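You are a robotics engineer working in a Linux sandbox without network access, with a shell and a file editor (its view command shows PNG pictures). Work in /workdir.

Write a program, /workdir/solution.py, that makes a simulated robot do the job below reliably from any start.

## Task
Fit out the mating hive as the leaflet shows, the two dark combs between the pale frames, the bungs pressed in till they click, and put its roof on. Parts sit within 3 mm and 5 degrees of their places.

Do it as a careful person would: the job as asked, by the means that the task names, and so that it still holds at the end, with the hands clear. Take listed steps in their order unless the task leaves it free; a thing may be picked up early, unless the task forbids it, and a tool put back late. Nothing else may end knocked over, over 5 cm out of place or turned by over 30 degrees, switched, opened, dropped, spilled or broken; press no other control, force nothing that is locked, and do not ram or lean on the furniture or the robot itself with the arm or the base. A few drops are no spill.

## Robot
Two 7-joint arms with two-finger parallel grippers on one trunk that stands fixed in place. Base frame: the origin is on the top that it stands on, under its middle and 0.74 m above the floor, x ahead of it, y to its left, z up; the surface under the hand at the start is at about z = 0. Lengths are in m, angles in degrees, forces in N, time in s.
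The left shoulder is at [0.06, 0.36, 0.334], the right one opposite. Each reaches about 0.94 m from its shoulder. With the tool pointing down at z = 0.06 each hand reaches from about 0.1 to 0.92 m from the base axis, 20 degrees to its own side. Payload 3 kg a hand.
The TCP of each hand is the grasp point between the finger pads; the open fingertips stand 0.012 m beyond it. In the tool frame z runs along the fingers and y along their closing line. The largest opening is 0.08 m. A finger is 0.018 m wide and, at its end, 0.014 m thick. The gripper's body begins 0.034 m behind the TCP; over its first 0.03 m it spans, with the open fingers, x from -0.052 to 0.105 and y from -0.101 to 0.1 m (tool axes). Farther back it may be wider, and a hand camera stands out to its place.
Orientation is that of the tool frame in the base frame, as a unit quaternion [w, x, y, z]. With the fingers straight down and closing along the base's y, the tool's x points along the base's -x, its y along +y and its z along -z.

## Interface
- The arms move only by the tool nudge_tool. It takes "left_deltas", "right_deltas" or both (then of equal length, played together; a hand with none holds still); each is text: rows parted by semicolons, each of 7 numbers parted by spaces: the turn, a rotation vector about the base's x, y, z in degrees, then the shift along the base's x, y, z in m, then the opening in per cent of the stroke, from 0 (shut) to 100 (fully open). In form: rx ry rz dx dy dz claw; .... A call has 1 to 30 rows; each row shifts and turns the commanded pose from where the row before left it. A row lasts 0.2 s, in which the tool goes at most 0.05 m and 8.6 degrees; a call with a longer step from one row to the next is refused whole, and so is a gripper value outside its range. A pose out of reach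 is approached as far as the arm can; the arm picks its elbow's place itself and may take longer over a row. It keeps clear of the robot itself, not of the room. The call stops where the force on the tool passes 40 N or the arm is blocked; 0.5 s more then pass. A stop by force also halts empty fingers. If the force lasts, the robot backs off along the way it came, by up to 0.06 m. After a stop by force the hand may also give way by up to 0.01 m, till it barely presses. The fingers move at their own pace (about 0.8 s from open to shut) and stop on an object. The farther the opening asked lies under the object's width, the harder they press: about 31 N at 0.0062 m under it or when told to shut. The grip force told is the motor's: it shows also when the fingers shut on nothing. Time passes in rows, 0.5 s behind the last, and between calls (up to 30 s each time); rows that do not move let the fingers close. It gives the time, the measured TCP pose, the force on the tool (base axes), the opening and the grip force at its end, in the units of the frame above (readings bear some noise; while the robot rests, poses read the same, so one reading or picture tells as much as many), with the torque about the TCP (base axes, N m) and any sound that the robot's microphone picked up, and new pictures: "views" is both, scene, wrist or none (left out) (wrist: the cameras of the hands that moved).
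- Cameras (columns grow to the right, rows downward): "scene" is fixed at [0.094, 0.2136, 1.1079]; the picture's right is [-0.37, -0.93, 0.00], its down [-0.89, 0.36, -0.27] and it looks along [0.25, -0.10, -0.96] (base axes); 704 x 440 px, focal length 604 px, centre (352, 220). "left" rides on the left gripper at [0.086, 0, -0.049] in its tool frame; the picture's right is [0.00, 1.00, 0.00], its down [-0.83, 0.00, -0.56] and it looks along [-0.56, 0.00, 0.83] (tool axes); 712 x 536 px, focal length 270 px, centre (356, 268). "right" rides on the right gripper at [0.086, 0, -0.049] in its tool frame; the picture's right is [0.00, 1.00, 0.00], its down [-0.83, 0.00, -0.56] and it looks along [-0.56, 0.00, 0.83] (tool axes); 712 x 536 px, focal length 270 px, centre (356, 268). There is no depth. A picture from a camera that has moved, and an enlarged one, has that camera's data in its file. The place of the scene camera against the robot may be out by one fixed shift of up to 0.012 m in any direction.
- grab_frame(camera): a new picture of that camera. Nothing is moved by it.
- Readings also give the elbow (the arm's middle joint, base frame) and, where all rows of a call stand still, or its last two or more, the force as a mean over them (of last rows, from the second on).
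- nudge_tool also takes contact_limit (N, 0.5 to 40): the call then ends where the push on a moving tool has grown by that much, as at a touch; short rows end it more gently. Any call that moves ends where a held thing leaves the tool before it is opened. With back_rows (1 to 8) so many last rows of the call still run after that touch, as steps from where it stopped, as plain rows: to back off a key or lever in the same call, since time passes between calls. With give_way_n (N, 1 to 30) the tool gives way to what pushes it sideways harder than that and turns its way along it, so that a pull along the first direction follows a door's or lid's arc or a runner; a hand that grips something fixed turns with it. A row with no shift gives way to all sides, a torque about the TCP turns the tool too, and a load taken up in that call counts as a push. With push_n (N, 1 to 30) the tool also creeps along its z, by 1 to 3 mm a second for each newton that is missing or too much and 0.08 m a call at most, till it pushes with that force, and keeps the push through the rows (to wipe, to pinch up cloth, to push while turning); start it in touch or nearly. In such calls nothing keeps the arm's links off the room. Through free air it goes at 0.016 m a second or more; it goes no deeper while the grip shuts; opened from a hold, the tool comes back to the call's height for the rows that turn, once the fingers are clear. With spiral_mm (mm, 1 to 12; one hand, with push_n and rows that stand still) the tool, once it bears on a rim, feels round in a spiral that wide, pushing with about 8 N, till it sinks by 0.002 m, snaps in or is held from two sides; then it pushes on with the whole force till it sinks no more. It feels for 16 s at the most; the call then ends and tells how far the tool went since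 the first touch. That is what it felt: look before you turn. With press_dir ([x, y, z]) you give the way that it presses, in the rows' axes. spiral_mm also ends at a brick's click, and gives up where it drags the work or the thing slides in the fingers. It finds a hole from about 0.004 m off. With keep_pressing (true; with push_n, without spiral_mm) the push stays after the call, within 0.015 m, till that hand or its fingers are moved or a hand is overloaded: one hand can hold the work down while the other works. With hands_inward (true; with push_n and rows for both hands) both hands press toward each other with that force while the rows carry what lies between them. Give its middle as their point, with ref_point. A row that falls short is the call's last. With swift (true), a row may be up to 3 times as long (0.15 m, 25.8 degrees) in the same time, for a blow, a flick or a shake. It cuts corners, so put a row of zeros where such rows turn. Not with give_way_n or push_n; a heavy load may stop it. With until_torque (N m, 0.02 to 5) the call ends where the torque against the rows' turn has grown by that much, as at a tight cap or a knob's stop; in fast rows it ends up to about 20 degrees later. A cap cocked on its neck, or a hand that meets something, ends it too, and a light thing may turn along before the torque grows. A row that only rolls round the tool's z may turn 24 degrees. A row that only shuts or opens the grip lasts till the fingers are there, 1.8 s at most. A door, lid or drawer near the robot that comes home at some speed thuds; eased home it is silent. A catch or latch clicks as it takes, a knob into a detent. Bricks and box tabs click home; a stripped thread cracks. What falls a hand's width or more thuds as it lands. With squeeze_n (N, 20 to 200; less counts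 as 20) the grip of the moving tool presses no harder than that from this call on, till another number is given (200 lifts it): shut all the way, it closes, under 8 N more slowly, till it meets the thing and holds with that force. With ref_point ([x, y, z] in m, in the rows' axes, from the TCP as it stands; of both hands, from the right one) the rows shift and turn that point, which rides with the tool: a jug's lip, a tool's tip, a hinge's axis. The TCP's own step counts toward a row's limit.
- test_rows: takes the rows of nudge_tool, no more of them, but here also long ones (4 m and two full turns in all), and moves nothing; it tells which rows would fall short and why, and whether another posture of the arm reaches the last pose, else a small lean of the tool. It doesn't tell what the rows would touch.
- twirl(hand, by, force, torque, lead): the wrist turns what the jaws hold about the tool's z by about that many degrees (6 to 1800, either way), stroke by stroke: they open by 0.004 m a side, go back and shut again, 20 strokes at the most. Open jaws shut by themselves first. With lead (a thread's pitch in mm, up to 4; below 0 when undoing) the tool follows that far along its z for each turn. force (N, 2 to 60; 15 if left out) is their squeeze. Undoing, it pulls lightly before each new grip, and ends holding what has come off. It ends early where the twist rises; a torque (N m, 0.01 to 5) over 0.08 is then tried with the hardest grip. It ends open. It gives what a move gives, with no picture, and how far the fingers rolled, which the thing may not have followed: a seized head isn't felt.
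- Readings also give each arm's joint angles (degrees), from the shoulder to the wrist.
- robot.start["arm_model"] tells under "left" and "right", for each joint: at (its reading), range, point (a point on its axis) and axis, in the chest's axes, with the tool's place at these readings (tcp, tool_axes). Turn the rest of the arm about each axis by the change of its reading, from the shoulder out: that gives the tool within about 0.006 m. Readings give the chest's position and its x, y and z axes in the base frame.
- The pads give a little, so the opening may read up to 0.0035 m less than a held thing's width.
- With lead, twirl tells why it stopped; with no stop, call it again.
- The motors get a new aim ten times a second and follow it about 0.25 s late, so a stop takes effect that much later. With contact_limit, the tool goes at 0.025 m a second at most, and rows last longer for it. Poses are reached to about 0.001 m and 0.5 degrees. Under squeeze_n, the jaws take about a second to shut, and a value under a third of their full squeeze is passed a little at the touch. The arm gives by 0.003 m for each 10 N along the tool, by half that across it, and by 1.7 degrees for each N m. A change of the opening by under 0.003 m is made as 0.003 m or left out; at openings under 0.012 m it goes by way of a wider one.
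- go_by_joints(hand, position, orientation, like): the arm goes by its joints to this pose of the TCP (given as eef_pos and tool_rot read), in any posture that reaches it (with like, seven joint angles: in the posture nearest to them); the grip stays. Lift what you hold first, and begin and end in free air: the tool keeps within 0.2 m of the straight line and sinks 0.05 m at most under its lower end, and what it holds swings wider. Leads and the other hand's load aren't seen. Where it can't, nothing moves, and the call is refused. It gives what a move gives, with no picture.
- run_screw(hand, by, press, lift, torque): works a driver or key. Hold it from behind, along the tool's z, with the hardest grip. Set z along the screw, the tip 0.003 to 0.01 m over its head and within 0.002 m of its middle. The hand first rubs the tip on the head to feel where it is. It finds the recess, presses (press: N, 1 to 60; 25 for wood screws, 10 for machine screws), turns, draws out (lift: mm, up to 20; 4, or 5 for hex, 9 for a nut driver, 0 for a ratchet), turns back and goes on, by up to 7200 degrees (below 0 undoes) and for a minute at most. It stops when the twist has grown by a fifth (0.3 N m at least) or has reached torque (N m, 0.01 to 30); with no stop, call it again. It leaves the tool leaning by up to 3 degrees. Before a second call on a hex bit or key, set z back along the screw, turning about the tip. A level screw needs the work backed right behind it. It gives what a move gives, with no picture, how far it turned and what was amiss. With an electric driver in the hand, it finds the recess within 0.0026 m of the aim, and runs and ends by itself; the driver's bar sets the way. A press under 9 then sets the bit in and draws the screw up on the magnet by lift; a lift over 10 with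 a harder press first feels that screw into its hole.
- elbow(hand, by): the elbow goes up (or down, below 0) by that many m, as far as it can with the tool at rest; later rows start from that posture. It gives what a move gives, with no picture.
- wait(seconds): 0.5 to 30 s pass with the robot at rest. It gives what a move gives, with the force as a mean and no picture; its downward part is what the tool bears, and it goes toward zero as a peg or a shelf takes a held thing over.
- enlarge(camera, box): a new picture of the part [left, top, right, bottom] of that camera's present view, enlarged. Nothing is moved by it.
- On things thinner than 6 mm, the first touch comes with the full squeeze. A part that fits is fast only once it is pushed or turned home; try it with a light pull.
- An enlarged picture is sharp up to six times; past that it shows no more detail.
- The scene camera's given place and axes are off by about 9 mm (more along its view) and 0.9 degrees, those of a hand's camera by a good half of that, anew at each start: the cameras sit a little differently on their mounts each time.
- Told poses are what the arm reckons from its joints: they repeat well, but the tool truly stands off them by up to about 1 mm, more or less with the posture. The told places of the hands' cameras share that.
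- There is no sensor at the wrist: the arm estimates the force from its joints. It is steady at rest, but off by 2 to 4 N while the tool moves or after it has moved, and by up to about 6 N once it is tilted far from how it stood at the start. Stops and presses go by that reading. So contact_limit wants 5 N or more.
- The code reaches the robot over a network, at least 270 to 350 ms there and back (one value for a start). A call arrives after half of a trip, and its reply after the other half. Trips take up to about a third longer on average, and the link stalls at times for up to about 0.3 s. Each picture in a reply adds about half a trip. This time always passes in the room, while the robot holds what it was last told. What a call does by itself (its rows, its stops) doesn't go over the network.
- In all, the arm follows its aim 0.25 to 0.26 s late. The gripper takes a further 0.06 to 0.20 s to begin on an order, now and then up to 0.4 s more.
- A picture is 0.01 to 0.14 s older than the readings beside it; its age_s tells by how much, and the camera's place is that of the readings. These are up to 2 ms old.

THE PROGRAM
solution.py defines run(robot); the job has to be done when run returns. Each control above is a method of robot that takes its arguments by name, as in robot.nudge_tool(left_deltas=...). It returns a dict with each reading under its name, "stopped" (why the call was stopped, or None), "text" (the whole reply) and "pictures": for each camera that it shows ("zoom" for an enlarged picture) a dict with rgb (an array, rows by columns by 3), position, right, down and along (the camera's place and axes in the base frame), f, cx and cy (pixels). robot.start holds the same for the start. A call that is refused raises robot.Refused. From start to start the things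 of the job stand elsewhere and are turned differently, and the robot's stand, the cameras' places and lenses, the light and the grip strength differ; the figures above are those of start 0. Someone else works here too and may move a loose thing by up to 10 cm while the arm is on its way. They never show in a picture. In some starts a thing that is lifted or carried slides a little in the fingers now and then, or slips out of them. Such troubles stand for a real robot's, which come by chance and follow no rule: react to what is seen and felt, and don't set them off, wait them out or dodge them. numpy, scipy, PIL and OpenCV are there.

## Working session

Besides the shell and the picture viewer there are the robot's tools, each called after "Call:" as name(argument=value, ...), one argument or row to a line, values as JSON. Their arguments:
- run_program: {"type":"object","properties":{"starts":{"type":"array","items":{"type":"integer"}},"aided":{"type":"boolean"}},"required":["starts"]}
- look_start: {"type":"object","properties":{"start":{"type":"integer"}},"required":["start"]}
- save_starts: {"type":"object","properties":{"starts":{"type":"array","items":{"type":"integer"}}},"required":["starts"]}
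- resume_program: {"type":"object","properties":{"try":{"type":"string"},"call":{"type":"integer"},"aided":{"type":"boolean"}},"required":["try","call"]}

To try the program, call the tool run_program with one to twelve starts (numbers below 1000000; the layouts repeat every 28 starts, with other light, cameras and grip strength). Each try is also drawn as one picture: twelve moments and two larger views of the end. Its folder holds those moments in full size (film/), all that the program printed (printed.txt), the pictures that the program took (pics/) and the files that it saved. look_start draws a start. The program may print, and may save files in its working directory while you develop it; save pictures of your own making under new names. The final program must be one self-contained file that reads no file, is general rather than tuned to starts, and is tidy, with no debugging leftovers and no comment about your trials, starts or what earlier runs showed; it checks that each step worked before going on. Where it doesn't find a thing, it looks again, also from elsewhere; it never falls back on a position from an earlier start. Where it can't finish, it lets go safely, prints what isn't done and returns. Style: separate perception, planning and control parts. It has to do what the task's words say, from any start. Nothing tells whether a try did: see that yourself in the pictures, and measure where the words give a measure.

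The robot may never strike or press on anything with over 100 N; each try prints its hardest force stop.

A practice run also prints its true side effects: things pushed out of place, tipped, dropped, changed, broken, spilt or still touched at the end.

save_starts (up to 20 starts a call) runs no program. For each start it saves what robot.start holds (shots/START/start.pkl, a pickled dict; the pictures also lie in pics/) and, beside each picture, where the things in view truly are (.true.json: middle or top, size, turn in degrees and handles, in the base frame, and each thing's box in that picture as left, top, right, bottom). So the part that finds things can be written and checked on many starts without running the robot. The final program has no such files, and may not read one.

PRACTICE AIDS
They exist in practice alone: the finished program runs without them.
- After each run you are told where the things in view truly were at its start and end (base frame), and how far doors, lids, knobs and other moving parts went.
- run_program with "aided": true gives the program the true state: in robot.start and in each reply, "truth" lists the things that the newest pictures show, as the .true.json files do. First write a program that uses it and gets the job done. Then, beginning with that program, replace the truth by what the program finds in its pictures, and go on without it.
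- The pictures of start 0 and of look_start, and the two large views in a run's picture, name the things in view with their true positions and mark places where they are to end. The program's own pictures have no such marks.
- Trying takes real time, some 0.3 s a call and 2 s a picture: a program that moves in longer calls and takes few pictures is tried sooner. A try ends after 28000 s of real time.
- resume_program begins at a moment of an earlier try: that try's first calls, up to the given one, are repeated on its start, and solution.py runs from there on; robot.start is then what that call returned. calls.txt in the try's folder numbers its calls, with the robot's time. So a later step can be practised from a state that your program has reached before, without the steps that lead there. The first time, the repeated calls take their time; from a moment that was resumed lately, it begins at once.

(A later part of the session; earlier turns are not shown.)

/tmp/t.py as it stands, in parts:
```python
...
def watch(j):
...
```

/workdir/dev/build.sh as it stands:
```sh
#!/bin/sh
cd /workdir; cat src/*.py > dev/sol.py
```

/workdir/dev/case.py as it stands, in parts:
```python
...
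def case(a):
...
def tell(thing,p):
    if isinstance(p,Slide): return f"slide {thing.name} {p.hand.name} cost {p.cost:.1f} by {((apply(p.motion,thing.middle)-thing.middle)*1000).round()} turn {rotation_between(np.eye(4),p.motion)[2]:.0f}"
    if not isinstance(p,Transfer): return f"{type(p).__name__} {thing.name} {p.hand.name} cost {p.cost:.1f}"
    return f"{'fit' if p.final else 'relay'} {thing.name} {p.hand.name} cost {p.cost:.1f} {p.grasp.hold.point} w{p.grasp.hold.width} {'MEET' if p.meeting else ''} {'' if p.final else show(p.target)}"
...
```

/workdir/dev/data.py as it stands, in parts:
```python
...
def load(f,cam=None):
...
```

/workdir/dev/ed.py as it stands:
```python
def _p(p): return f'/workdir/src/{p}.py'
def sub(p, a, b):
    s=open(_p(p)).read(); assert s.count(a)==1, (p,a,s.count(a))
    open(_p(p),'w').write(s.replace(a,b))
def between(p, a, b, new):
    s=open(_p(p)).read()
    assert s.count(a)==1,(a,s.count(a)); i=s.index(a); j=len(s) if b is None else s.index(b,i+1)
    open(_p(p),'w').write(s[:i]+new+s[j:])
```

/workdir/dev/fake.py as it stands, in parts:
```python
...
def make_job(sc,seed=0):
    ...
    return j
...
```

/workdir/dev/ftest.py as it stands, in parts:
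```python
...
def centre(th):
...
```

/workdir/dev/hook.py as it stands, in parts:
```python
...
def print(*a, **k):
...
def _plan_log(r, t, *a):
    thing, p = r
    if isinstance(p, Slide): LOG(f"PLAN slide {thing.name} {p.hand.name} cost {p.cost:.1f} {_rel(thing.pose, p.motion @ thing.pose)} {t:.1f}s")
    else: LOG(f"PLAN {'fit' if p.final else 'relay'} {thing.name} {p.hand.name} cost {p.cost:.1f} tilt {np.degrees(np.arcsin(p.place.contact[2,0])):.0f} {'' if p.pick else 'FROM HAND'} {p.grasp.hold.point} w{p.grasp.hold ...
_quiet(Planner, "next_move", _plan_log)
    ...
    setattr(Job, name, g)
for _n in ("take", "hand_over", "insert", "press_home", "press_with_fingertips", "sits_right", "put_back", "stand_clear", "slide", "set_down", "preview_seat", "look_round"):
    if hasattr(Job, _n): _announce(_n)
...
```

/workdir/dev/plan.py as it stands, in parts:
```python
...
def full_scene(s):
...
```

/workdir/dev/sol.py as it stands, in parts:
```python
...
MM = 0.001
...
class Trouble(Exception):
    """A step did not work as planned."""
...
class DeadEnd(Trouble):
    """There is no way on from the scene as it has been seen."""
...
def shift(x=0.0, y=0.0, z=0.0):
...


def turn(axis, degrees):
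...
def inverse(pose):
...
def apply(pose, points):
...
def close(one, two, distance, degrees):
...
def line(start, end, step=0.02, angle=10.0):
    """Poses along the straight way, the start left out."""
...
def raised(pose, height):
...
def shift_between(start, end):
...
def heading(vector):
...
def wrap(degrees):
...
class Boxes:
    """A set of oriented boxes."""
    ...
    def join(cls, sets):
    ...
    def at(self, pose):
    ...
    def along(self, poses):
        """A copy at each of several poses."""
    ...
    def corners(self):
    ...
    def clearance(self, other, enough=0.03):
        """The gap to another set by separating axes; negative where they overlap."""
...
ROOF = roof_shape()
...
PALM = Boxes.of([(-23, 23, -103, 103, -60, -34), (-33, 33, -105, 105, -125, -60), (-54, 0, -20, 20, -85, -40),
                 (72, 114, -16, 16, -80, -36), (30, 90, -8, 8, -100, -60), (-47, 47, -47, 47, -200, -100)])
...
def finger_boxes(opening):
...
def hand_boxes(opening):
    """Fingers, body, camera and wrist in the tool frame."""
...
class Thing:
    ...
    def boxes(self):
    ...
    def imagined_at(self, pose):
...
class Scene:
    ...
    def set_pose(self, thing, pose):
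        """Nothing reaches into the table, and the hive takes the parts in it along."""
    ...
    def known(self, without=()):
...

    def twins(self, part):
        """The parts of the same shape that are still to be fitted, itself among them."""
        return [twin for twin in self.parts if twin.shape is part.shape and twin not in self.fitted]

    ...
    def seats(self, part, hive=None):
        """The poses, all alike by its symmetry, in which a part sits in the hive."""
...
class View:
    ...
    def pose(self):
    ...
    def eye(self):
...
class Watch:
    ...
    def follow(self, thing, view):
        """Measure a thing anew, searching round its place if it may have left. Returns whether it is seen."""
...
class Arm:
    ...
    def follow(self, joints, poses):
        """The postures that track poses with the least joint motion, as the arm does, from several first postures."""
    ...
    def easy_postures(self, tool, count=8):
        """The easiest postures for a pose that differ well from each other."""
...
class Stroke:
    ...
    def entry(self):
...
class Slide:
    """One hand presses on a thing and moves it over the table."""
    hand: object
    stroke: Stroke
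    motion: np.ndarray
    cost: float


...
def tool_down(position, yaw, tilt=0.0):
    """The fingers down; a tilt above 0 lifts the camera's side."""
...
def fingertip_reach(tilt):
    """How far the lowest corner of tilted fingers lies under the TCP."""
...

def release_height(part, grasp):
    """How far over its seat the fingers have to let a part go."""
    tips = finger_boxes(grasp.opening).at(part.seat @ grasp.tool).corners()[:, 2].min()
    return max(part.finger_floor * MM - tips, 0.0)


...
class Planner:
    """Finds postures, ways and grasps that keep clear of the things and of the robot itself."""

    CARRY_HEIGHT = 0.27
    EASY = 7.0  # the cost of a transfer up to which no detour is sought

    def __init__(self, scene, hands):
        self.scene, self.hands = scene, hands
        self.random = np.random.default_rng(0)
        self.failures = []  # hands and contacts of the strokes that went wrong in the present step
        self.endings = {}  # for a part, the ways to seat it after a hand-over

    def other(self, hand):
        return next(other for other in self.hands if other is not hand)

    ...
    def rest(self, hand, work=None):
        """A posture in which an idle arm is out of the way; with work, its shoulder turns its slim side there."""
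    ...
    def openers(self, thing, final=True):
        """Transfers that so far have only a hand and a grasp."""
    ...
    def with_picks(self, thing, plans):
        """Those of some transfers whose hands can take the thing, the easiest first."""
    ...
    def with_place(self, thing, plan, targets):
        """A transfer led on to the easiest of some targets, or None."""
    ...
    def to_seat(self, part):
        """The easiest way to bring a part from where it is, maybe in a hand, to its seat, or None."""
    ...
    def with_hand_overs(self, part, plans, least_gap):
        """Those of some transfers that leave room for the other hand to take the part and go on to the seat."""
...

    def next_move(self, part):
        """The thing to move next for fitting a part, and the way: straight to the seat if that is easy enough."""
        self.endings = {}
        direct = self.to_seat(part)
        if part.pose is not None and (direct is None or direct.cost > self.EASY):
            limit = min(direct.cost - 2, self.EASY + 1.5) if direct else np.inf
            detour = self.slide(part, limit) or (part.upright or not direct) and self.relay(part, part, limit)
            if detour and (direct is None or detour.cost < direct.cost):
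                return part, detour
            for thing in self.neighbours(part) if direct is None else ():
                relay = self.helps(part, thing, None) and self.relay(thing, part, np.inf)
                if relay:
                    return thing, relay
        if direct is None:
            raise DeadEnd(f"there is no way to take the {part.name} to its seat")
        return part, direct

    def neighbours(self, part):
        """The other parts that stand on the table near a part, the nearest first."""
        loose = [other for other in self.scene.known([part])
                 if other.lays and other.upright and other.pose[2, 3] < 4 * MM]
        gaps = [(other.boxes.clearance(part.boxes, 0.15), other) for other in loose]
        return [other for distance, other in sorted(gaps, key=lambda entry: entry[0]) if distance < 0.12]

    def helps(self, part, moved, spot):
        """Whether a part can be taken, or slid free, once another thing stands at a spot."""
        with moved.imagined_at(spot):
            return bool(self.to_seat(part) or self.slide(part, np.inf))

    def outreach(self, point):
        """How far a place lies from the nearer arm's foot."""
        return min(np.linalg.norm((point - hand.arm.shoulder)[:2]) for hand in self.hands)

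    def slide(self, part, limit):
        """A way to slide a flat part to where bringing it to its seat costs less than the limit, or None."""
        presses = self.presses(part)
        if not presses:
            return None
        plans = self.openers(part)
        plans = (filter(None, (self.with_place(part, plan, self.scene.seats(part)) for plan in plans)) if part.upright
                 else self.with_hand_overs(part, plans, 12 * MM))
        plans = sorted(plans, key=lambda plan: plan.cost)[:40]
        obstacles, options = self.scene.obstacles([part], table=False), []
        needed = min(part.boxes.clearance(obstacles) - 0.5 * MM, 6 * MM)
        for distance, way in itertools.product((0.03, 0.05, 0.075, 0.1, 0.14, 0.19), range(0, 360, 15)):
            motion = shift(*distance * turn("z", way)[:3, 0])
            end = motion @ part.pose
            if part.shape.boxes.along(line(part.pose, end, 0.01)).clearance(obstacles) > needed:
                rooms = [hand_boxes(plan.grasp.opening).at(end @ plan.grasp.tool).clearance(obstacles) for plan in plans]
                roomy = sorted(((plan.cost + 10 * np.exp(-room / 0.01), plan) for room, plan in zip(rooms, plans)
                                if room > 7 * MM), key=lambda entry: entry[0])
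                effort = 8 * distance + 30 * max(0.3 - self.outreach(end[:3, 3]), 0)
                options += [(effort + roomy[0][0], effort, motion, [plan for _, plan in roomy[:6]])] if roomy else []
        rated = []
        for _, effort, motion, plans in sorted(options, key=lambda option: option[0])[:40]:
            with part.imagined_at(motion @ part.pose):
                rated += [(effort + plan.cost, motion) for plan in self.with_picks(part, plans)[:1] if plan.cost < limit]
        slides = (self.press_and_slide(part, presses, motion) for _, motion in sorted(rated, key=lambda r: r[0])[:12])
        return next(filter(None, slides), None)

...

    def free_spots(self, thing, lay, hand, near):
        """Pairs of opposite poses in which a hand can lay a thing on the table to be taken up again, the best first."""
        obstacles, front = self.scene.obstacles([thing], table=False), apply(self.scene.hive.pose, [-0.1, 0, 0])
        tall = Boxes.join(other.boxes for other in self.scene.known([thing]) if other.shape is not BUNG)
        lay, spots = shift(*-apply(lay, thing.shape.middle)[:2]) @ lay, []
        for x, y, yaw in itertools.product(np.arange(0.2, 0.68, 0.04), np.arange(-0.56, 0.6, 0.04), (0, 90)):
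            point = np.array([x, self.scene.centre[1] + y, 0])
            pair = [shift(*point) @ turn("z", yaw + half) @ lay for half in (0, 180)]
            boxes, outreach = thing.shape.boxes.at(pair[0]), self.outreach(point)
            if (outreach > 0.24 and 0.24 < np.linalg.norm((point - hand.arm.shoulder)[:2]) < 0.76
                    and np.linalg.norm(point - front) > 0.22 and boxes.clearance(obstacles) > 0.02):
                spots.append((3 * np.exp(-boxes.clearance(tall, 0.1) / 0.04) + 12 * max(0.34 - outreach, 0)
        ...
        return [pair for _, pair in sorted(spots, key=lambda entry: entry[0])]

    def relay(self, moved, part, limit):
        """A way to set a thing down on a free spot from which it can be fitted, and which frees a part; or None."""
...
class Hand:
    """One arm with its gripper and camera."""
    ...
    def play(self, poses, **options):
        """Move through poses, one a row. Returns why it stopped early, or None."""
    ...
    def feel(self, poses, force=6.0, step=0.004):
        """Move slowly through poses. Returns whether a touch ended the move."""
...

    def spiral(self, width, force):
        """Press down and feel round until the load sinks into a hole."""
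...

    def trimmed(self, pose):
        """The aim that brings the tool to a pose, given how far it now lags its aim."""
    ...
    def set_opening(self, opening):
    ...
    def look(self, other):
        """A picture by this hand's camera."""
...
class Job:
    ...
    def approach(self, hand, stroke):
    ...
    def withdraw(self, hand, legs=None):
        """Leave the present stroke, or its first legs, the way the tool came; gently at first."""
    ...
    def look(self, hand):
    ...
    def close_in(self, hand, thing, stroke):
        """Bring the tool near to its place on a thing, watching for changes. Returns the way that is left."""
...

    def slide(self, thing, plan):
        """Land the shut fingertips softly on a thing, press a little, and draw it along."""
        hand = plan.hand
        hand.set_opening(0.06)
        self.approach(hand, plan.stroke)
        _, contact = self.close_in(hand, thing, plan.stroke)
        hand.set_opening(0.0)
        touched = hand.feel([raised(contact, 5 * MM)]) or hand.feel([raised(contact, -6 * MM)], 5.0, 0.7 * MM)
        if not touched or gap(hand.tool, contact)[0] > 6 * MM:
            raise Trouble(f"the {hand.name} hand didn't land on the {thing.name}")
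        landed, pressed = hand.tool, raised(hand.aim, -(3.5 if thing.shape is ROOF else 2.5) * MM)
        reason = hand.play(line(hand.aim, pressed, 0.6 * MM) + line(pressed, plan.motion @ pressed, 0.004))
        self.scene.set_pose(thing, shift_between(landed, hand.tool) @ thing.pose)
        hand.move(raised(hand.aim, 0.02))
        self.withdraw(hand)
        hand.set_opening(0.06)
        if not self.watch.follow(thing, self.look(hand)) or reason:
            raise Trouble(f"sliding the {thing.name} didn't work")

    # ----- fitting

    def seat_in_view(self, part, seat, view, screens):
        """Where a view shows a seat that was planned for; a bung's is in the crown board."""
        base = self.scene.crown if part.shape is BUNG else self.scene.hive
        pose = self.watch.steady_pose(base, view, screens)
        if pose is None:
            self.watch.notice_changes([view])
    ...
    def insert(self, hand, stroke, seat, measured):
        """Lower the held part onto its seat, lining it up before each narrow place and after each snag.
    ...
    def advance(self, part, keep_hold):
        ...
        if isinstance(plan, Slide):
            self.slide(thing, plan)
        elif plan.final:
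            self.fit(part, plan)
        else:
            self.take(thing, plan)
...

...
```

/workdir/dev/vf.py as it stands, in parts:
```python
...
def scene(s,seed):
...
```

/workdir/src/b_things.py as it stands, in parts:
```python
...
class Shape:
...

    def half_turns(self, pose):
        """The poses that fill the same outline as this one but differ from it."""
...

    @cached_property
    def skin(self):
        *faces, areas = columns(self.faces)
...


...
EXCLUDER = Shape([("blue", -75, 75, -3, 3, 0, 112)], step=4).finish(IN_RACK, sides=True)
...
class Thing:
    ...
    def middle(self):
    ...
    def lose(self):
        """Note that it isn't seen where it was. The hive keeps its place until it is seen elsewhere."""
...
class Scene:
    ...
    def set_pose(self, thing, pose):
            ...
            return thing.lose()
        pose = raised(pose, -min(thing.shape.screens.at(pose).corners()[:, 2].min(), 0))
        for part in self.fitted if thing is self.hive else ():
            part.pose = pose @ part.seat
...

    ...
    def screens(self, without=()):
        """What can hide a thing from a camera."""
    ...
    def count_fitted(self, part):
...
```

```bash
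cd /workdir; cat > /tmp/a.py <<'EOF'
from case import *
for a in sys.argv[1:]:
    j,part=case(a); P=j.planner; p0=part.pose; print(a,'open end faces',p0[:3,2].round(2),(part.middle*1000).round())
    for t in j.scene.things:
        if t is not part and t is not j.scene.hive and t is not j.scene.leaflet: t.pose=None
    for x in (.25,.35,.45,.52):
        row=''
        for y in (-.55,-.45,-.3,.1,.3,.45):
            part.pose=shift(*(np.array([x,y])-apply(p0,part.shape.middle)[:2]))@p0; P.endings={}
            pk=P.with_picks(part,P.openers(part)); d=P.to_seat(part) if pk else None
            row+=f" {len(pk):3d}/{d.cost if d else 0:4.1f}"
        print(x,row)
EOF
dev/py /tmp/a.py 031/1008:124 031/1017:221;  for r in runs/031_start*; do grep -E "^(LIES feeder|PLAN (fit|relay|slide) feeder)" $r/log.txt | awk -v r=${r#*start} 'f&&n<3{print r,$0;n++} /^LIES/&&!f{f=1;print r,$0}' | cut -c1-100; done
```

```text
031/1008:124 open end faces [-1.    0.01 -0.  ] [481.  51.  32.]
0.25    0/ 0.0   0/ 0.0   0/ 0.0   0/ 0.0   0/ 0.0   0/ 0.0
0.35    1/ 0.0   0/ 0.0   0/ 0.0   0/ 0.0   0/ 0.0   0/ 0.0
0.45    6/ 0.0   2/ 0.0   7/ 0.0   0/ 0.0   0/ 0.0   2/ 0.0
0.52    6/ 0.0   3/ 0.0   9/ 0.0   0/ 0.0   0/ 0.0   3/ 0.0
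031/1017:221 open end faces [ 1.   -0.02  0.  ] [ 523. -149.   32.]
0.25    6/ 0.0   1/ 0.0   0/ 0.0  12/ 0.0  11/ 0.0   6/ 0.0
0.35    6/ 0.0   5/ 0.0   0/ 0.0  12/ 0.0   7/ 0.0   6/ 0.0
0.45    5/ 0.0   3/ 0.0   2/ 0.0  11/ 0.0   6/ 0.0   6/ 0.0
0.52    0/ 0.0   0/ 0.0   0/ 0.0   0/ 0.0   0/ 0.0   0/ 0.0
1008 LIES feeder #124 mid [481.  51.  32.] up [-0. -1. -0.]
1008 LIES feeder #132 mid [482.  51.  32.] up [ 0.01 -1.    0.01]
1008 PLAN relay feeder left cost 4.3 tilt -52  (0, 0, 100) w12  5.5s
1008 LIES feeder #143 mid [481.  51.  32.] up [ 0. -1.  0.]
1011 LIES feeder #150 mid [ 475. -375.   74.] up [ 0. -1.  0.]
1011 PLAN relay feeder right cost 4.7 tilt -52  (0, 0, 100) w12  6.4s
1011 LIES feeder #169 mid [ 518. -204.   57.] up [ 0.03 -0.01  1.  ]
1011 PLAN fit feeder left cost 4.5 tilt 15  (0, 0, 100) w12  3.0s
1017 LIES feeder #221 mid [ 523. -149.   32.] up [-0. -1.  0.]
1017 LIES feeder #231 mid [ 517. -145.   32.] up [-0.  1.  0.]
1017 LIES feeder #239 mid [ 517. -145.   32.] up [-0.    1.    0.01]
1023 LIES feeder #371 mid [ 479. -189.   69.] up [ 1.    0.03 -0.01]
1023 PLAN fit feeder right cost 6.1 tilt 0  (58, 0, 20) w63 MEET 2.7s
1023 PLAN fit feeder left cost 4.7 tilt -0  (0, 0, 100) w12  2.8s
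1023 PLAN fit feeder left cost 6.2 tilt -0  (0, 0, 100) w12  2.9s
```

```bash
cd /workdir; cat > /tmp/e5.py <<'EOF'
from ed import *
sub('f_planner','''    stroke: Stroke
    motion: np.ndarray
    cost: float
''','''    stroke: Stroke
    cost: float
    motions: list = ()  # from the thing's pose to where it is to be after each leg
''')
between('f_planner','    def next_move(self, part):','    def helps','''    def next_move(self, part):
        """The thing to move next for fitting a part, and the way: straight to the seat if that is easy enough."""
        self.endings = {}
        direct = self.to_seat(part)
        if part.pose is None:
            moves = []
        elif direct is None:
            moves = self.ways_out(part)
        else:
            moves = self.detours(part, direct.cost)
        move = next((move for move in moves if move[1]), (part, direct))
        if move[1] is None:
            raise DeadEnd(f"there is no way to take the {part.name} to its seat")
        return move

    def detours(self, part, cost):
        """Things with plans, which may be None, that spare a hard way to the seat or one that keeps going wrong."""
        if len(self.failures) >= 4 and not part.upright:
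            self.failures = []
            yield part, self.draw_out(part)
        if cost > self.EASY:
            limit = min(cost - 2, self.EASY + 1.5)
            detour = self.slide(part, limit) or part.upright and self.relay(part, part, limit)
            yield part, detour if detour and detour.cost < cost else None

    def ways_out(self, part):
        """Things with plans, which may be None, for when a part can't go to its seat from where it lies."""
        yield part, self.slide(part, np.inf) or self.relay(part, part, np.inf)
        for thing in self.neighbours(part):
            yield thing, self.helps(part, thing, None) and self.relay(thing, part, np.inf) or None
        yield part, self.draw_out(part)

    def neighbours(self, part):
        """The other parts that stand on the table or have fallen near a part, the nearest first."""
        loose = [other for other in self.scene.known([part])
                 if other.lays and (other.pose[2, 3] < 4 * MM or not other.upright)]
        gaps = [(other.boxes.clearance(part.boxes, 0.15), other) for other in loose]
        return [other for distance, other in sorted(gaps, key=lambda entry: entry[0]) if distance < 0.12]

''')
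between('f_planner','    def slide(self, part, limit):','    def free_spots','''    def remoteness(self, point):
        """A cost for places that lie too near to an arm's foot or too far from both."""
        return 30 * max(0.3 - self.outreach(point), 0) + 10 * max(self.outreach(point) - 0.62, 0)

    def glide_test(self, part):
        """A test for poses of a part: they may come no nearer to any thing than is safe, or than the part now is."""
        sets = [thing.boxes for thing in self.scene.known([part])] + [self.scene.obstacles(self.scene.things, False)]
        limits = [(boxes, min(part.boxes.clearance(boxes) - 1.5 * MM, 6 * MM)) for boxes in sets]
        return lambda poses: all(part.shape.boxes.along(poses).clearance(boxes) > least for boxes, least in limits)

    def free_motions(self, part, longest):
        """The straight ways over the table that are free for a part, each with a cost."""
        clear = self.glide_test(part)
        for way in range(0, 360, 15):
            reached = part.pose
            for distance in (0.03, 0.05, 0.075, 0.1, 0.14, 0.19, 0.25, 0.32):
                motion = shift(*distance * turn("z", way)[:3, 0])
                if distance > longest or not clear(line(reached, motion @ part.pose, 0.01)):
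                    break
                reached = motion @ part.pose
                yield 8 * distance + self.remoteness(apply(motion, part.middle)), motion

    def motions_to_picks(self, part, plans, limit):
        """Motions after which one of some transfers can begin at a cost under a limit, the best first."""
        plans = sorted(plans, key=lambda plan: plan.cost)[:60]
        obstacles, options, rated = self.scene.obstacles([part], table=False), [], []
        for effort, motion in self.free_motions(part, 0.33):
            end = motion @ part.pose
            rooms = [hand_boxes(plan.grasp.opening).at(end @ plan.grasp.tool).clearance(obstacles) for plan in plans]
            roomy = sorted(((plan.cost + 10 * np.exp(-room / 0.01), plan) for room, plan in zip(rooms, plans)
                            if room > 7 * MM), key=lambda entry: entry[0])
            options += [(effort + roomy[0][0], effort, motion, [plan for _, plan in roomy[:8]])] if roomy else []
        for _, effort, motion, plans in sorted(options, key=lambda option: option[0])[:40]:
            with part.imagined_at(motion @ part.pose):
                rated += [(effort + plan.cost, motion) for plan in self.with_picks(part, plans)[:1] if plan.cost < limit]
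        return [motion for _, motion in sorted(rated, key=lambda entry: entry[0])[:12]]

    def slide(self, part, limit):
        """A way to slide a low part to where bringing it to its seat costs less than the limit, or None."""
        presses = self.presses(part, part.pads) if part.boxes.corners()[:, 2].max() < 0.07 else []
        if not presses:
            return None
        plans = self.openers(part)
        plans = (filter(None, (self.with_place(part, plan, self.scene.seats(part)) for plan in plans)) if part.upright
                 else self.with_hand_overs(part, plans, 12 * MM))
        slides = (self.press_and_slide(part, presses, [motion]) for motion in self.motions_to_picks(part, plans, limit))
        return next(filter(None, slides), None)

    def draw_out(self, part):
        """A way to slide a part to where a hand can take it or, failing that, further into the open; or None."""
        presses, obstacles = self.presses(part, part.pads), self.scene.obstacles([part], table=False)
        if not presses:
            return None

        def crowding(motion):
            return 8 * np.exp(-max(part.boxes.at(motion).clearance(obstacles, 0.15), 0) / 0.05)

        leans, present = self.scene.leans(part), crowding(np.eye(4)) + self.remoteness(part.middle)
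        rated = [(effort + crowding(motion), motion) for effort, motion in self.free_motions(part, 0.12 if leans else 0.33)]
        motions = [] if leans else self.motions_to_picks(part, self.openers(part), np.inf)
        motions += [motion for cost, motion in sorted(rated, key=lambda entry: entry[0])[:30] if cost < present - 0.3]
        return next(filter(None, (self.press_and_slide(part, presses, [motion]) for motion in motions)), None)

    def presses(self, part, pads):
        """The easiest ways to set the shut fingertips on a part; leaning far only if few are found otherwise."""
        obstacles, slides = self.scene.obstacles([part]), []
        for leans in self.LEANS:
            ways = itertools.product(enumerate(pads), range(0, 360, 30), leans) if len(slides) < 8 else ()
            for (rank, pad), yaw, (tilt, roll) in ways:
                contact = landing(part, np.array(pad) * MM, tool_down((0, 0, 0), yaw, tilt) @ turn("x", roll))
                for hand in self.hands if contact is not None else ():
                    stroke = self.stroke(hand, [raised(contact, rise) for rise in (0, 0.045, 0.12)], 0.0, obstacles)
                    penalty = 0.6 * min(rank, 1) + np.hypot(tilt, roll) / 20
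                    slides += [Slide(hand, stroke, stroke.cost + penalty)] if stroke else []
        return sorted(slides, key=lambda slide: slide.cost)[:16]

    def press_and_slide(self, part, presses, motions):
        """The easiest of some presses that can go on through motions, or None. A part that leans may sink meanwhile."""
        obstacles, slides = self.scene.obstacles([part]), []
        for press in presses:
            way = press.stroke.way
            fall = max(hand_boxes(0).at(way[0]).corners()[:, 2].min() - 0.025, 0) * self.scene.leans(part)
            legs = [raised(motion @ way[0], -min(fall, 0.03)) for motion in motions[::-1]]
            stroke = self.stroke(press.hand, [motions[-1] @ way[-1], *legs, *way], 0.0, obstacles)
            slides += [Slide(press.hand, replace(stroke, way=way), stroke.cost + press.cost, motions)] if stroke else []
        return min(slides, key=lambda slide: slide.cost, default=None)

''')
sub('f_planner','''    EASY = 7.0  # the cost of a transfer up to which no detour is sought
''','''    EASY = 7.0  # the cost of a transfer up to which no detour is sought
    LEANS = (((0, 0), (25, 0)), ((-25, 0), (45, 0), (0, 30), (0, -30), (30, 30), (30, -30)))  # tilts and rolls
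''')
sub('f_planner','''def release_height(''','''def landing(thing, pad, attitude):
    """The tool's pose once its shut fingertips have come down on a thing over a point of it, or None."""
    tips, point = finger_boxes(0).at(attitude).corners(), apply(thing.pose, pad)
    lowest = tips[tips[:, 2] < tips[:, 2].min() + MM].mean(0)
    tool = shift(*point - lowest + 0.1 * Z) @ attitude
    for _ in range(12):
        room = finger_boxes(0).at(tool).clearance(thing.boxes)
        tool = raised(tool, -room)
        if room < 0.2 * MM:
            return tool if PALM.at(tool).clearance(thing.boxes) > 6 * MM else None
    return None


def release_height(''')
sub('b_things','''    def twins(self, part):''','''    def leans(self, part):
        """Whether a part touches another thing, and so may rest on it."""
        return part.boxes.clearance(Boxes.join(thing.boxes for thing in self.known([part]))) < 2.5 * MM

    def twins(self, part):''')
between('h_job','    def slide(self, thing, plan):','    # ----- fitting','''    def slide(self, thing, plan):
        """Land the shut fingertips softly on a thing and draw it along; in stages if it leans and so may sink."""
        hand = plan.hand
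        hand.set_opening(0.06)
        self.approach(hand, plan.stroke)
        _, contact = self.close_in(hand, thing, plan.stroke)
        hand.set_opening(0.0)
        if hand.feel([raised(contact, 6 * MM)]):
            raise Trouble(f"the {hand.name} hand met something on the way to the {thing.name}")
        way = [hand.aim] + [motion @ hand.aim for motion in plan.motions]
        way, start = [pose for a, b in zip(way, way[1:]) for pose in line(a, b, 0.004, 2.0)], hand.aim
        stage = 4 if self.scene.leans(thing) else len(way)
        for first in range(0, len(way), stage):
            depth = 0.012 if stage == len(way) else 0.04
            done = hand.rub(way[first:first + stage], depth, (3.5 if thing.shape is ROOF else 2.5) * MM)
            if not done:
                break
        moved = hand.aim @ inverse(start)
        self.scene.set_pose(thing, raised(moved, -moved[2, 3]) @ thing.pose)
        hand.move(raised(hand.aim, 0.02))
        self.withdraw(hand)
        hand.set_opening(0.06)
        if not self.watch.follow(thing, self.look(hand)) or not done:
            raise Trouble(f"sliding the {thing.name} didn't go as planned")

''')
sub('g_control','''    def spiral(self''','''    def rub(self, poses, depth, press):
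        """Feel down by up to a depth, press on a little, and go through poses at that height. Returns whether it did."""
        if not self.feel([raised(self.aim, -depth)], 5.0, 0.7 * MM):
            return False
        pressed = raised(self.aim, -press)
        way = line(self.aim, pressed, 0.6 * MM) + [raised(pose, (pressed - pose)[2, 3]) for pose in poses]
        return not self.play(way + [raised(way[-1], press + MM)])

    def spiral(self''')
EOF
dev/py /tmp/e5.py; cd dev; sh build.sh; sed -i 's/p\.motion @/p.motions[-1] @/' hook.py; sed -i 's/p\.motion,/p.motions[-1],/g' case.py
cat >> case.py <<'EOF'
EOF
python3 - <<'E'
import pickle,numpy as np,sys
sys.path.insert(0,'/workdir/dev')
from sol import *
st=pickle.load(open('/workdir/runs/028_start183/state00.pkl','rb')); st.update(part='gate',seats={},held=[None,None])
st['poses']['gate']=shift(.0792,-.2473,.0021)@turn('z',178.6)@turn('y',-76)
pickle.dump(st,open('/workdir/runs/028_start183/state_0062.pkl','wb'))
E
./py case.py 028/183:62 031/1017:137 031/1029:76 031/1011:340 031/1020:261 031/1008:124 031/1017:221 031/1023:252 031/1008:107 031/1026:147 031/1032:256 031/1020:300
```

```text
028/183:62 gate: NOWAY 3smultiprocessing.pool.RemoteTraceback: 
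"""
Traceback (most recent call last):
  File "/workdir/dev/case.py", line 24, in one_case
    try: r=tell(*j.planner.next_move(part))
           ~~~~^^^^^^^^^^^^^^^^^^^^^^^^^^^^
  File "/workdir/dev/case.py", line 19, in tell
    if isinstance(p,Slide): return f"slide {thing.name} {p.hand.name} cost {p.cost:.1f} by {((apply(p.motions[-1],thing.middle)-thing.middle)*1000).round()} turn {rotation_between(np.eye(4),p.motion)[2]:.0f}"
                                                                                                                                                                                              ^^^^^^^^
AttributeError: 'Slide' object has no attribute 'motion'. Did you mean: 'motions'?
"""

The above exception was the direct cause of the following exception:

Traceback (most recent call last):
  File "/workdir/dev/case.py", line 29, in <module>
    for r in Pool(2).imap(one_case,sys.argv[1:]): print(r,flush=True)
             ~~~~~~~~~~~~^^^^^^^^^^^^^^^^^^^^^^^
AttributeError: 'Slide' object has no attribute 'motion'
```

```bash
cd /workdir/dev; sed -i 's/p\.motion)/p.motions[-1])/g' case.py; ./py case.py 031/1017:137 031/1029:76 031/1011:340 031/1020:261 031/1008:124 031/1017:221 031/1023:252 031/1008:107 031/1026:147 031/1032:256 031/1020:300; cat > /tmp/a.py <<'EOF'
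from case import *
for a in sys.argv[1:]:
    j,part=case(a); P=j.planner; obstacles=j.scene.obstacles([part])
    print(a,[(t.name,round(part.boxes.clearance(t.boxes)*1000)) for t in j.scene.known([part]) if part.boxes.clearance(t.boxes)<.02], len(P.presses(part,part.pads)), len(list(P.free_motions(part,.33))))
    cnt={}
    for pad in part.pads:
      for yaw in range(0,360,30):
        for tilt,roll in sum(P.LEANS,()):
            c=landing(part,np.array(pad)*MM,tool_down((0,0,0),yaw,tilt)@turn('x',roll))
            for h in j.hands:
                if c is None: k='noland'
                else:
                    way=[raised(c,r) for r in (0,.045,.12)]
                    if hand_boxes(0).along(way).clearance(obstacles)<.002: k='hand'
                    else:
                        q=h.arm.easy_postures(c)
                        if not len(q): k=h.name+' ik'
                        else:
                            g=max((P.gaps(h,x[None],hand_boxes(0),obstacles,r) for x in q for r in (P.rest(P.other(h)),P.rest(P.other(h),c))),key=lambda g:g.min())
                            k=h.name+(' things' if g[0]<.005 else ' robot' if g[1]<.005 else ' ok' if P.stroke(h,way,0.,obstacles) else ' way')
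                cnt[k]=cnt.get(k,0)+1
    print(cnt)
EOF
./py /tmp/a.py 028/183:62 031/1029:76 031/1017:137
```

```text
031/1017:137 gate: slide gate right cost 2.0 by [-71. -71.   0.] turn 0 8s
031/1029:76 gate: slide gate right cost 17.3 by [  83. -309.    0.] turn 0 4s
031/1011:340 first pale frame: slide first pale frame left cost 2.0 by [ 0. 30.  0.] turn 0 1s
031/1020:261 second comb: slide second comb left cost 2.1 by [-15.  26.   0.] turn 0 1s
031/1008:124 feeder: slide feeder right cost 0.8 by [43. 25.  0.] turn 0 4s
031/1017:221 feeder: slide feeder left cost 0.7 by [-53. -53.   0.] turn 0 5s
031/1023:252 gate: slide gate right cost 3.0 by [  83. -309.    0.] turn 0 2s
031/1008:107 excluder: slide excluder right cost 2.7 by [-53. -53.   0.] turn 0 23s
031/1026:147 excluder: NOWAY 13s
031/1032:256 excluder: slide excluder right cost 2.1 by [87. 50.  0.] turn 0 17s
031/1020:300 first pale frame: NOWAY 4s
028/183:62 [('hive', -12)] 0 38
{'hand': 518, 'noland': 58}
031/1029:76 [('crown board', 1)] 11 36
{'hand': 458, 'left ik': 11, 'right robot': 4, 'noland': 70, 'left ok': 6, 'right ok': 5, 'right ik': 13, 'left robot': 7, 'right way': 2}
031/1017:137 [('leaflet', -15), ('feeder', -4)] 16 20
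{'left ok': 24, 'right ok': 44, 'hand': 440, 'left ik': 16, 'noland': 48, 'left things': 4}
```

```bash
cd /workdir; cat > /tmp/e6.py <<'EOF'
from ed import *
# one finger of the open hand
sub('f_planner','''    cost: float
    motions: list = ()  # from the thing's pose to where it is to be after each leg
''','''    cost: float
    opening: float
    motions: list = ()  # from the thing's pose to where it is to be after each leg


@dataclass
class Berth:
    """A place at a wall for a plate that lies flat. Both frames stand on the table, with x across the plate."""
    wall: Thing
    foot: np.ndarray  # at the wall
    edge: np.ndarray  # at the middle of the plate's edge that is to lie there
    depth: float
    width: float

    THICKNESS = 6 * MM

    @property
    def swing(self):
        return wrap(heading(self.foot[:, 0]) - heading(self.edge[:, 0]))

    @property
    def corner(self):
        """Where on the edge the corner lies that meets the wall first."""
        return -np.copysign(self.width / 2, self.swing)

    def docking(self, standoff):
        """The motions that bring that corner to the wall and swing the plate round it."""
        pivot = self.foot @ shift(standoff, self.corner)
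        return [pivot @ turn("z", -angle) @ shift(y=-self.corner) @ inverse(self.edge)
                for angle in np.linspace(self.swing, 0, 2 + int(abs(self.swing) / 8))]

    def hinge(self, angle):
        """The edge's frame once the plate has been tipped up by an angle."""
        return self.foot @ shift(self.THICKNESS * np.sin(np.radians(angle))) @ turn("y", -angle)

    def arc(self, attitude, squeeze=0.0):
        """The tool's poses while its fingertips raise the far edge, which holds on to them if it is squeezed."""
        poses = []
        for angle in np.r_[0:20:1.0, 20:91:2.5]:
            inward, shorter = squeeze * np.interp(angle, (0, 50), (0, 2)), squeeze * np.interp(angle, (35, 65), (0, 1))
            tips = apply(self.hinge(angle), [self.depth - shorter, 0, 1.2 * MM])
            poses.append(shift(*tips + (9 * MM - inward) * self.foot[:3, 0] + fingertip_reach(0) * Z) @ attitude)
        return poses


@dataclass
class Tipping:
    """One hand tips a plate up against a wall."""
    hand: object
    stroke: Stroke
    cost: float
    berth: Berth
''')
between('f_planner','def landing(','def release_height','''def landing(thing, pad, attitude, opening):
    """The tool's pose once its lowest fingertips have come down on a thing over a point of it, or None."""
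    fingers = finger_boxes(opening)
    tips = fingers.at(attitude).corners()
    tool = shift(*apply(thing.pose, pad) - tips[tips[:, 2] < tips[:, 2].min() + MM].mean(0) + 0.1 * Z) @ attitude
    for _ in range(12):
        room = fingers.at(tool).clearance(thing.boxes)
        tool = raised(tool, -room)
        if room < 0.2 * MM:
            return tool if PALM.at(tool).clearance(thing.boxes) > 6 * MM else None
    return None


''')
between('f_planner','    def presses(self','    def free_spots','''    def presses(self, part, pads):
        """The easiest ways to set the fingertips on a part; leaning far, or with one finger, only if there are few."""
        obstacles, slides = self.scene.obstacles([part]), []
        for leans in self.LEANS:
            ways = itertools.product(enumerate(pads), range(0, 360, 30), leans) if len(slides) < 8 else ()
            for (rank, pad), yaw, (tilt, roll) in ways:
                attitude, opening = tool_down((0, 0, 0), yaw, tilt) @ turn("x", roll), 0.08 * bool(roll)
                contact = landing(part, np.array(pad) * MM, attitude, opening)
                for hand in self.hands if contact is not None else ():
                    stroke = self.stroke(hand, [raised(contact, rise) for rise in (0, 0.045, 0.12)], opening, obstacles)
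                    penalty = 0.6 * min(rank, 1) + np.hypot(tilt, roll) / 20
                    slides += [Slide(hand, stroke, stroke.cost + penalty, opening)] if stroke else []
        return sorted(slides, key=lambda slide: slide.cost)[:16]

    def press_and_slide(self, part, presses, motions):
        """The easiest of some presses that can go on through motions, or None. A part that leans may sink meanwhile."""
        obstacles, slides = self.scene.obstacles([part]), []
        for press in presses:
            way = press.stroke.way
            fall = np.clip(way[0][2, 3] - 0.037, 0, 0.03) * self.scene.leans(part)
            legs = [raised(motion @ way[0], -fall) for motion in motions[::-1]]
            stroke = self.stroke(press.hand, [motions[-1] @ way[-1], *legs, *way], press.opening, obstacles)
            if stroke:
                slides.append(replace(press, stroke=replace(stroke, way=way), cost=stroke.cost + press.cost, motions=motions))
        return min(slides, key=lambda slide: slide.cost, default=None)

    # ----- the excluder can't be pinched where it lies flat: it is slid to a wall and tipped up against it

    def berths(self, part):
        """The berths to which a flat plate can glide, the nearest first."""
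        sizes, clear, rated = np.ptp(part.shape.extent, axis=0)[[0, 2]], self.glide_test(part), []
        for (wall, foot, half), quarter in itertools.product(self.scene.walls(), range(4)):
            depth, width = np.roll(sizes, quarter)
            edge = shift(*part.middle[:2]) @ turn("z", heading(part.pose[:, 0]) + 90 * quarter) @ shift(-depth / 2)
            for along in [(inverse(foot) @ edge)[1, 3], *np.linspace(0.025 - half, half - 0.025, 9)]:
                berth = Berth(wall, foot @ shift(y=along), edge, depth, width)
                way = [motion @ part.pose for motion in [np.eye(4), *berth.docking(7 * MM)]]
                if (abs(along) < half - 0.015 and abs(berth.swing) < 55
                        and clear([pose for a, b in zip(way, way[1:]) for pose in line(a, b, 0.01)])):
                    distance = np.linalg.norm((berth.foot - edge)[:3, 3])
                    rated.append((10 * distance + abs(berth.swing) / 30 + (depth > width) * (distance > 0.01), berth))
        return [berth for _, berth in sorted(rated, key=lambda entry: entry[0])]

    def tipping(self, part, berth):
        """The easiest way to tip a plate up from a berth, or None."""
        obstacles, options = self.scene.obstacles([part]), []
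        for hand, half_turn in itertools.product(self.hands, (0, 180)):
            arc = berth.arc(tool_down((0, 0, 0), heading(berth.foot[:, 0]) + half_turn))
            way = [shift(*9 * MM * berth.foot[:3, 0] + rise * Z) @ arc[0] for rise in (0, 0.045, 0.12)]
            stroke = self.stroke(hand, [raised(arc[-1], 0.07), *arc[::-4], *way], 0.0, obstacles)
            options += [Tipping(hand, replace(stroke, way=way), stroke.cost, berth)] if stroke else []
        return min(options, key=lambda option: option.cost, default=None)

    def stand_up(self, part):
        """The next move toward standing a flat plate up where a hand can take it, or None."""
        presses = {}
        for berth in self.berths(part)[:40] if self.scene.lies_flat(part) else ():
            tipping = self.tipping(part, berth)
            with part.imagined_at(part.shape.right_way_up(berth.hinge(90) @ inverse(berth.edge) @ part.pose)):
                if not tipping or not self.to_seat(part):
                    continue
            if close(berth.foot, berth.edge, 6 * MM, 3):
                return tipping
            spots = [(along * berth.depth, -across * berth.corner, 0) for along, across in ((0.5, 0.6), (0.8, 0.6))]
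            pads = tuple(map(tuple, np.rint(apply(inverse(part.pose) @ berth.edge, spots) / MM)))
            presses[pads] = presses[pads] if pads in presses else self.presses(part, pads)
            slide = self.press_and_slide(part, presses[pads], berth.docking(-2 * MM))
            if slide:
                return slide
        return None

    # ----- setting a thing aside

''')
sub('f_planner','(0, 30), (0, -30), (30, 30), (30, -30)))','(0, 25), (0, -25), (30, 30), (30, -30)))')
sub('f_planner','yield part, self.slide(part, np.inf) or self.relay','yield part, self.stand_up(part) or self.slide(part, np.inf) or self.relay')
sub('f_planner','''            return bool(self.to_seat(part) or self.slide(part, np.inf))''','''            return bool(self.to_seat(part) or self.stand_up(part) or self.slide(part, np.inf))''')
sub('f_planner','''        """A test for poses of a part: they may come no nearer to any thing than is safe, or than the part now is."""
''','''        """A test for poses of a part: on the table, and no nearer to any thing than is safe or than the part now is."""
''')
sub('f_planner','''        return lambda poses: all(part.shape.boxes.along(poses).clearance(boxes) > least for boxes, least in limits)
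''','''        return lambda poses: (abs(poses[-1][1, 3] - self.scene.centre[1]) < 0.6
                              and all(part.shape.boxes.along(poses).clearance(boxes) > least for boxes, least in limits))
''')
sub('b_things','''    def twins(self, part):''','''    def lies_flat(self, part):
        return part is self.excluder and part.boxes.corners()[:, 2].max() < 11 * MM

    def walls(self):
        """The plain upright sides of the heavy things: for each the thing, a frame at its foot and half its length."""
        sides = [(self.hive, quarter) for quarter in (0, 1, 3)] + [(self.roof, quarter) for quarter in range(4)]
        for thing, quarter in sides:
            if thing.upright and thing.pose[2, 3] < 4 * MM:
                out, half = np.roll(thing.shape.extent[1][:2], quarter)
                yield thing, shift(*thing.pose[:2, 3]) @ turn("z", heading(thing.pose[:, 0]) + 90 * quarter) @ shift(out), half

    def twins(self, part):''')
sub('b_things','''    @cached_property
    def skin(self):''','''    def right_way_up(self, pose):
        """The excluder is the same either way up."""
        return self.half_turns(pose)[0] if self is EXCLUDER and pose[2, 2] < -0.3 else pose

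    @cached_property
    def skin(self):''')
sub('b_things','''        pose = raised(pose, -min(thing.shape.screens.at(pose).corners()[:, 2].min(), 0))
''','''        pose = raised(thing.shape.right_way_up(pose), -min(thing.shape.screens.at(pose).corners()[:, 2].min(), 0))
''')
between('h_job','    def slide(self, thing, plan):','        way = [hand.aim] +','''    def come_down(self, thing, plan, opening):
        """Bring the fingertips to just over their place on or beside a thing."""
        plan.hand.set_opening(max(opening, 0.06))
        self.approach(plan.hand, plan.stroke)
        _, contact = self.close_in(plan.hand, thing, plan.stroke)
        plan.hand.set_opening(opening)
        if plan.hand.feel([plan.hand.trimmed(raised(contact, 6 * MM))]):
            raise Trouble(f"the {plan.hand.name} hand met something on the way to the {thing.name}")

    def go_up(self, hand, things):
        """Take the fingertips off and see where the things have got to."""
        hand.move(raised(hand.aim, 0.02), step=0.008)
        hand.move(raised(hand.aim, 0.05))
        self.withdraw(hand)
        hand.set_opening(Hand.STROKE)
        view = self.look(hand)
        for thing in things:
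            self.watch.follow(thing, view)

    def tip_up(self, thing, plan):
        """Find the table's height beside a flat plate, push the plate to the wall, and raise its far edge."""
        hand, berth = plan.hand, plan.berth
        self.come_down(thing, plan, 0.0)
        if not hand.feel([raised(hand.aim, -0.012)], 5.0, 0.7 * MM) or hand.tool[2, 3] > fingertip_reach(0) + 3 * MM:
            raise Trouble(f"the {hand.name} hand didn't get down beside the {thing.name}")
        hand.move(raised(hand.aim, 1.2 * MM))
        hand.feel([shift(*-0.018 * berth.foot[:3, 0]) @ hand.aim], 5.0, MM)
        arc = berth.arc(shift(*-hand.aim[:3, 3]) @ hand.aim, squeeze=2 * MM)
        offset = shift_between(arc[0], hand.aim)
        hand.play([offset @ pose for pose in arc])
        self.scene.set_pose(thing, offset @ berth.hinge(90) @ inverse(berth.edge) @ thing.pose)
        self.go_up(hand, [berth.wall])
        thing.lose()

    def slide(self, thing, plan):
        """Land the fingertips softly on a thing and draw it along; in stages if it leans and so may sink."""
        hand = plan.hand
        self.come_down(thing, plan, plan.opening)
''')
between('h_job','''            done = hand.rub(''','    # ----- fitting','''            if not hand.rub(way[first:first + stage], depth, (3.5 if thing.shape is ROOF else 2.5) * MM):
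                self.planner.failures += self.attempts[-1:]
                break
        moved = hand.aim @ inverse(start)
        self.scene.set_pose(thing, raised(moved, -moved[2, 3]) @ thing.pose)
        self.go_up(hand, [thing])

''')
sub('h_job','''            self.slide(thing, plan)
''','''            self.slide(thing, plan)
        elif isinstance(plan, Tipping):
            self.tip_up(thing, plan)
''')
EOF
dev/py /tmp/e6.py; cd dev; sh build.sh; sed -i 's/^    else: LOG(f"PLAN {/    elif isinstance(p, Tipping): LOG(f"PLAN tip {thing.name} {p.hand.name} at {p.berth.wall.name} depth {p.berth.depth:.3f} cost {p.cost:.1f} {t:.1f}s")\n&/; s/"preview_seat", "look_round")/"preview_seat", "look_round", "tip_up")/' hook.py;  ./py case.py 028/183:62 031/1029:76 031/1023:252 031/1011:106 031/1029:111 031/1026:147
```

```text
028/183:62 gate: NOWAY 3s
031/1029:76 gate: slide gate right cost 17.0 by [  65. -241.    0.] turn 0 3s
031/1023:252 gate: slide gate right cost 3.0 by [  83. -309.    0.] turn 0 2s
031/1011:106 excluder: relay feeder right cost 0.9 (0, 0, 100) w12  [ 520. -764.    0.] up [0. 0. 1.] 14s
031/1029:111 excluder: slide excluder right cost 1.5 by [-59.   2.  -0.] turn 2 4s
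031/1026:147 excluder: NOWAY 12s
```

```bash
cd /workdir; wc -l src/*.py | tail -1; grep -n "def stand_up\|def tip_up\|def draw_out\|def rub" src/*.py
cat > dev/flat.py <<'EOF'
# flat.py SEED [layouts] : excluder laid flat near its way from rack to hive; follow the planner's moves
from case import *
def one(a):
    s,seed=a; rng=np.random.default_rng(seed*100+s); sc=full_scene(s); sc.centre=sc.centre*[1,1,0]
    if sc.leaflet.pose is None: sc.leaflet.pose=shift(*sc.centre)@shift(.313,0,0)@turn("y",33)
    sc.count_fitted(sc.gate); part=sc.excluder; a0,b0=part.middle,sc.hive.pose[:3,3]
    for _ in range(3000):
        p=a0+rng.uniform(0,.8)*(b0-a0)+rng.normal(0,.08,3)
        part.pose=shift(p[0],p[1],.003)@turn('z',rng.uniform(0,360))@turn('x',90)@shift(z=-.056)
        if part.boxes.clearance(sc.obstacles([part],False))>.002: break
    j=make_job(sc); out=[]; t0=time.time(); start=(part.middle*1000).round()
    for _ in range(6):
        try: thing,p=j.planner.next_move(part)
        except Trouble: out.append('NOWAY'); break
        if isinstance(p,Slide):
            thing.pose=p.motions[-1]@thing.pose; out.append('dock' if len(p.motions)>1 else 'draw')
            if len(p.motions)>1: 
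                w=min((w for w in sc.walls()),key=lambda w:part.boxes.distance((w[1]@shift(y=np.clip((inverse(w[1])@shift(*part.middle))[1,3],-w[2],w[2])))[None,:3,3])[0])
                thing.pose=shift(*.002*w[1][:3,0])@thing.pose
        elif isinstance(p,Tipping): b=p.berth; sc.set_pose(part,b.hinge(90)@inverse(b.edge)@part.pose); out.append(f'tip:{b.wall.name}{b.depth*1000:.0f}')
        elif p.final: out.append('OK'); break
        else: thing.pose=p.target; out.append('relay:'+thing.name)
    if out[-1]!='OK':
        pickle.dump(dict(poses={t.name:t.pose for t in sc.things},centre=sc.centre,fitted=['gate'],part='excluder',seats={},held=[None,None],reply={h.name+'_joint angles':h.joints for h in j.hands}),open(f'/workdir/runs/999_start0/state_{seed*100+s:04d}.pkl','wb'))
    return f"{s} {start[:2]} {' '.join(out)} {time.time()-t0:.0f}s"
if __name__=='__main__':
    from multiprocessing import Pool
    os.makedirs('/workdir/runs/999_start0',exist_ok=True)
    for r in Pool(2).imap(one,[(s,int(sys.argv[1])) for s in list(map(int,sys.argv[2:])) or range(28)]): print(r,flush=True)
EOF
timeout 560 dev/py flat.py 1
```

```text
  2787 total
src/f_planner.py:589:    def draw_out(self, part):
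src/f_planner.py:657:    def stand_up(self, part):
src/g_control.py:126:    def rub(self, poses, depth, press):
src/h_job.py:221:    def tip_up(self, thing, plan):
0 [233. 299.] draw draw NOWAY 39s
1 [510. 247.] dock tip:hive150 OK 12s
2 [131. 162.] draw NOWAY 23s
3 [ 516. -132.] relay:feeder dock tip:hive150 OK 30s
4 [505. -53.] dock tip:hive150 OK 13s
5 [461.  24.] NOWAY 12s
6 [ 495. -219.] dock tip:roof112 OK 13s
7 [296.  21.] dock tip:hive112 OK 9s
8 [491. 211.] dock dock tip:hive150 OK 17s
9 [621.  85.] draw draw NOWAY 24s
10 [156.  13.] draw NOWAY 27s
11 [729. 311.] NOWAY 11s
12 [ 506. -252.] dock tip:hive150 OK 15s
13 [369. 234.] draw draw NOWAY 36s
14 [483. -86.] relay:feeder dock tip:roof150 OK 39s
15 [ 462. -219.] dock tip:hive112 OK 12s
16 [540. 114.] relay:feeder dock tip:hive150 OK 25s
17 [650. 453.] draw NOWAY 12s
18 [329. 323.] dock tip:hive112 OK 8s
19 [513.  -1.] relay:roof dock tip:hive112 OK 21s
20 [503. -67.] dock tip:hive112 OK 8s
21 [529. -35.] dock tip:hive112 OK 7s
22 [ 461. -245.] dock tip:roof112 OK 16s
23 [ 544. -136.] dock tip:hive150 OK 13s
24 [280. 132.] draw draw NOWAY 67s
25 [335. 418.] draw NOWAY 23s
26 [ 464. -226.] dock tip:roof112 OK 18s
27 [287.  29.] draw NOWAY 28s
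```

```bash
cd /workdir; cat > /tmp/e7.py <<'EOF'
from ed import *
sub('b_things','''        sides = [(self.hive, quarter) for quarter in (0, 1, 3)] + [(self.roof, quarter) for quarter in range(4)]
        for thing, quarter in sides:
            if thing.upright and thing.pose[2, 3] < 4 * MM:
''','''        for thing, quarter in itertools.product((self.hive, self.roof, self.rack), range(4)):
            if thing.upright and thing.pose[2, 3] < 4 * MM and (thing, quarter) != (self.hive, 2):
''')
sub('f_planner','''            tipping = self.tipping(part, berth)
            with part.imagined_at(part.shape.right_way_up(berth.hinge(90) @ inverse(berth.edge) @ part.pose)):
                if not tipping or not self.to_seat(part):
                    continue
''','''            with part.imagined_at(part.shape.right_way_up(berth.hinge(90) @ inverse(berth.edge) @ part.pose)):
                free = part.boxes.clearance(self.scene.obstacles([part, berth.wall], table=False)) > 4 * MM
                tipping = free and self.tipping(part, berth)
                if not tipping or not self.to_seat(part):
                    continue
''')
sub('f_planner','self.berths(part)[:40]','self.berths(part)[:60]')
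EOF
dev/py /tmp/e7.py; cd dev; sh build.sh; timeout 560 ./py flat.py 1 0 2 5 9 10 13 24 25 27 17 && ./py draw.py $(for n in 100 102 105 109 110 113 124 125 127 117; do echo 999/0:$n; done)
```

```text
0 [233. 299.] draw draw NOWAY 66s
2 [131. 162.] draw NOWAY 35s
5 [461.  24.] NOWAY 12s
9 [621.  85.] draw draw NOWAY 31s
10 [156.  13.] draw NOWAY 51s
13 [369. 234.] draw draw dock tip:rack150 OK 49s
24 [280. 132.] draw draw NOWAY 71s
25 [335. 418.] draw NOWAY 29s
27 [287.  29.] draw NOWAY 26s
17 [650. 453.] draw NOWAY 13s
```

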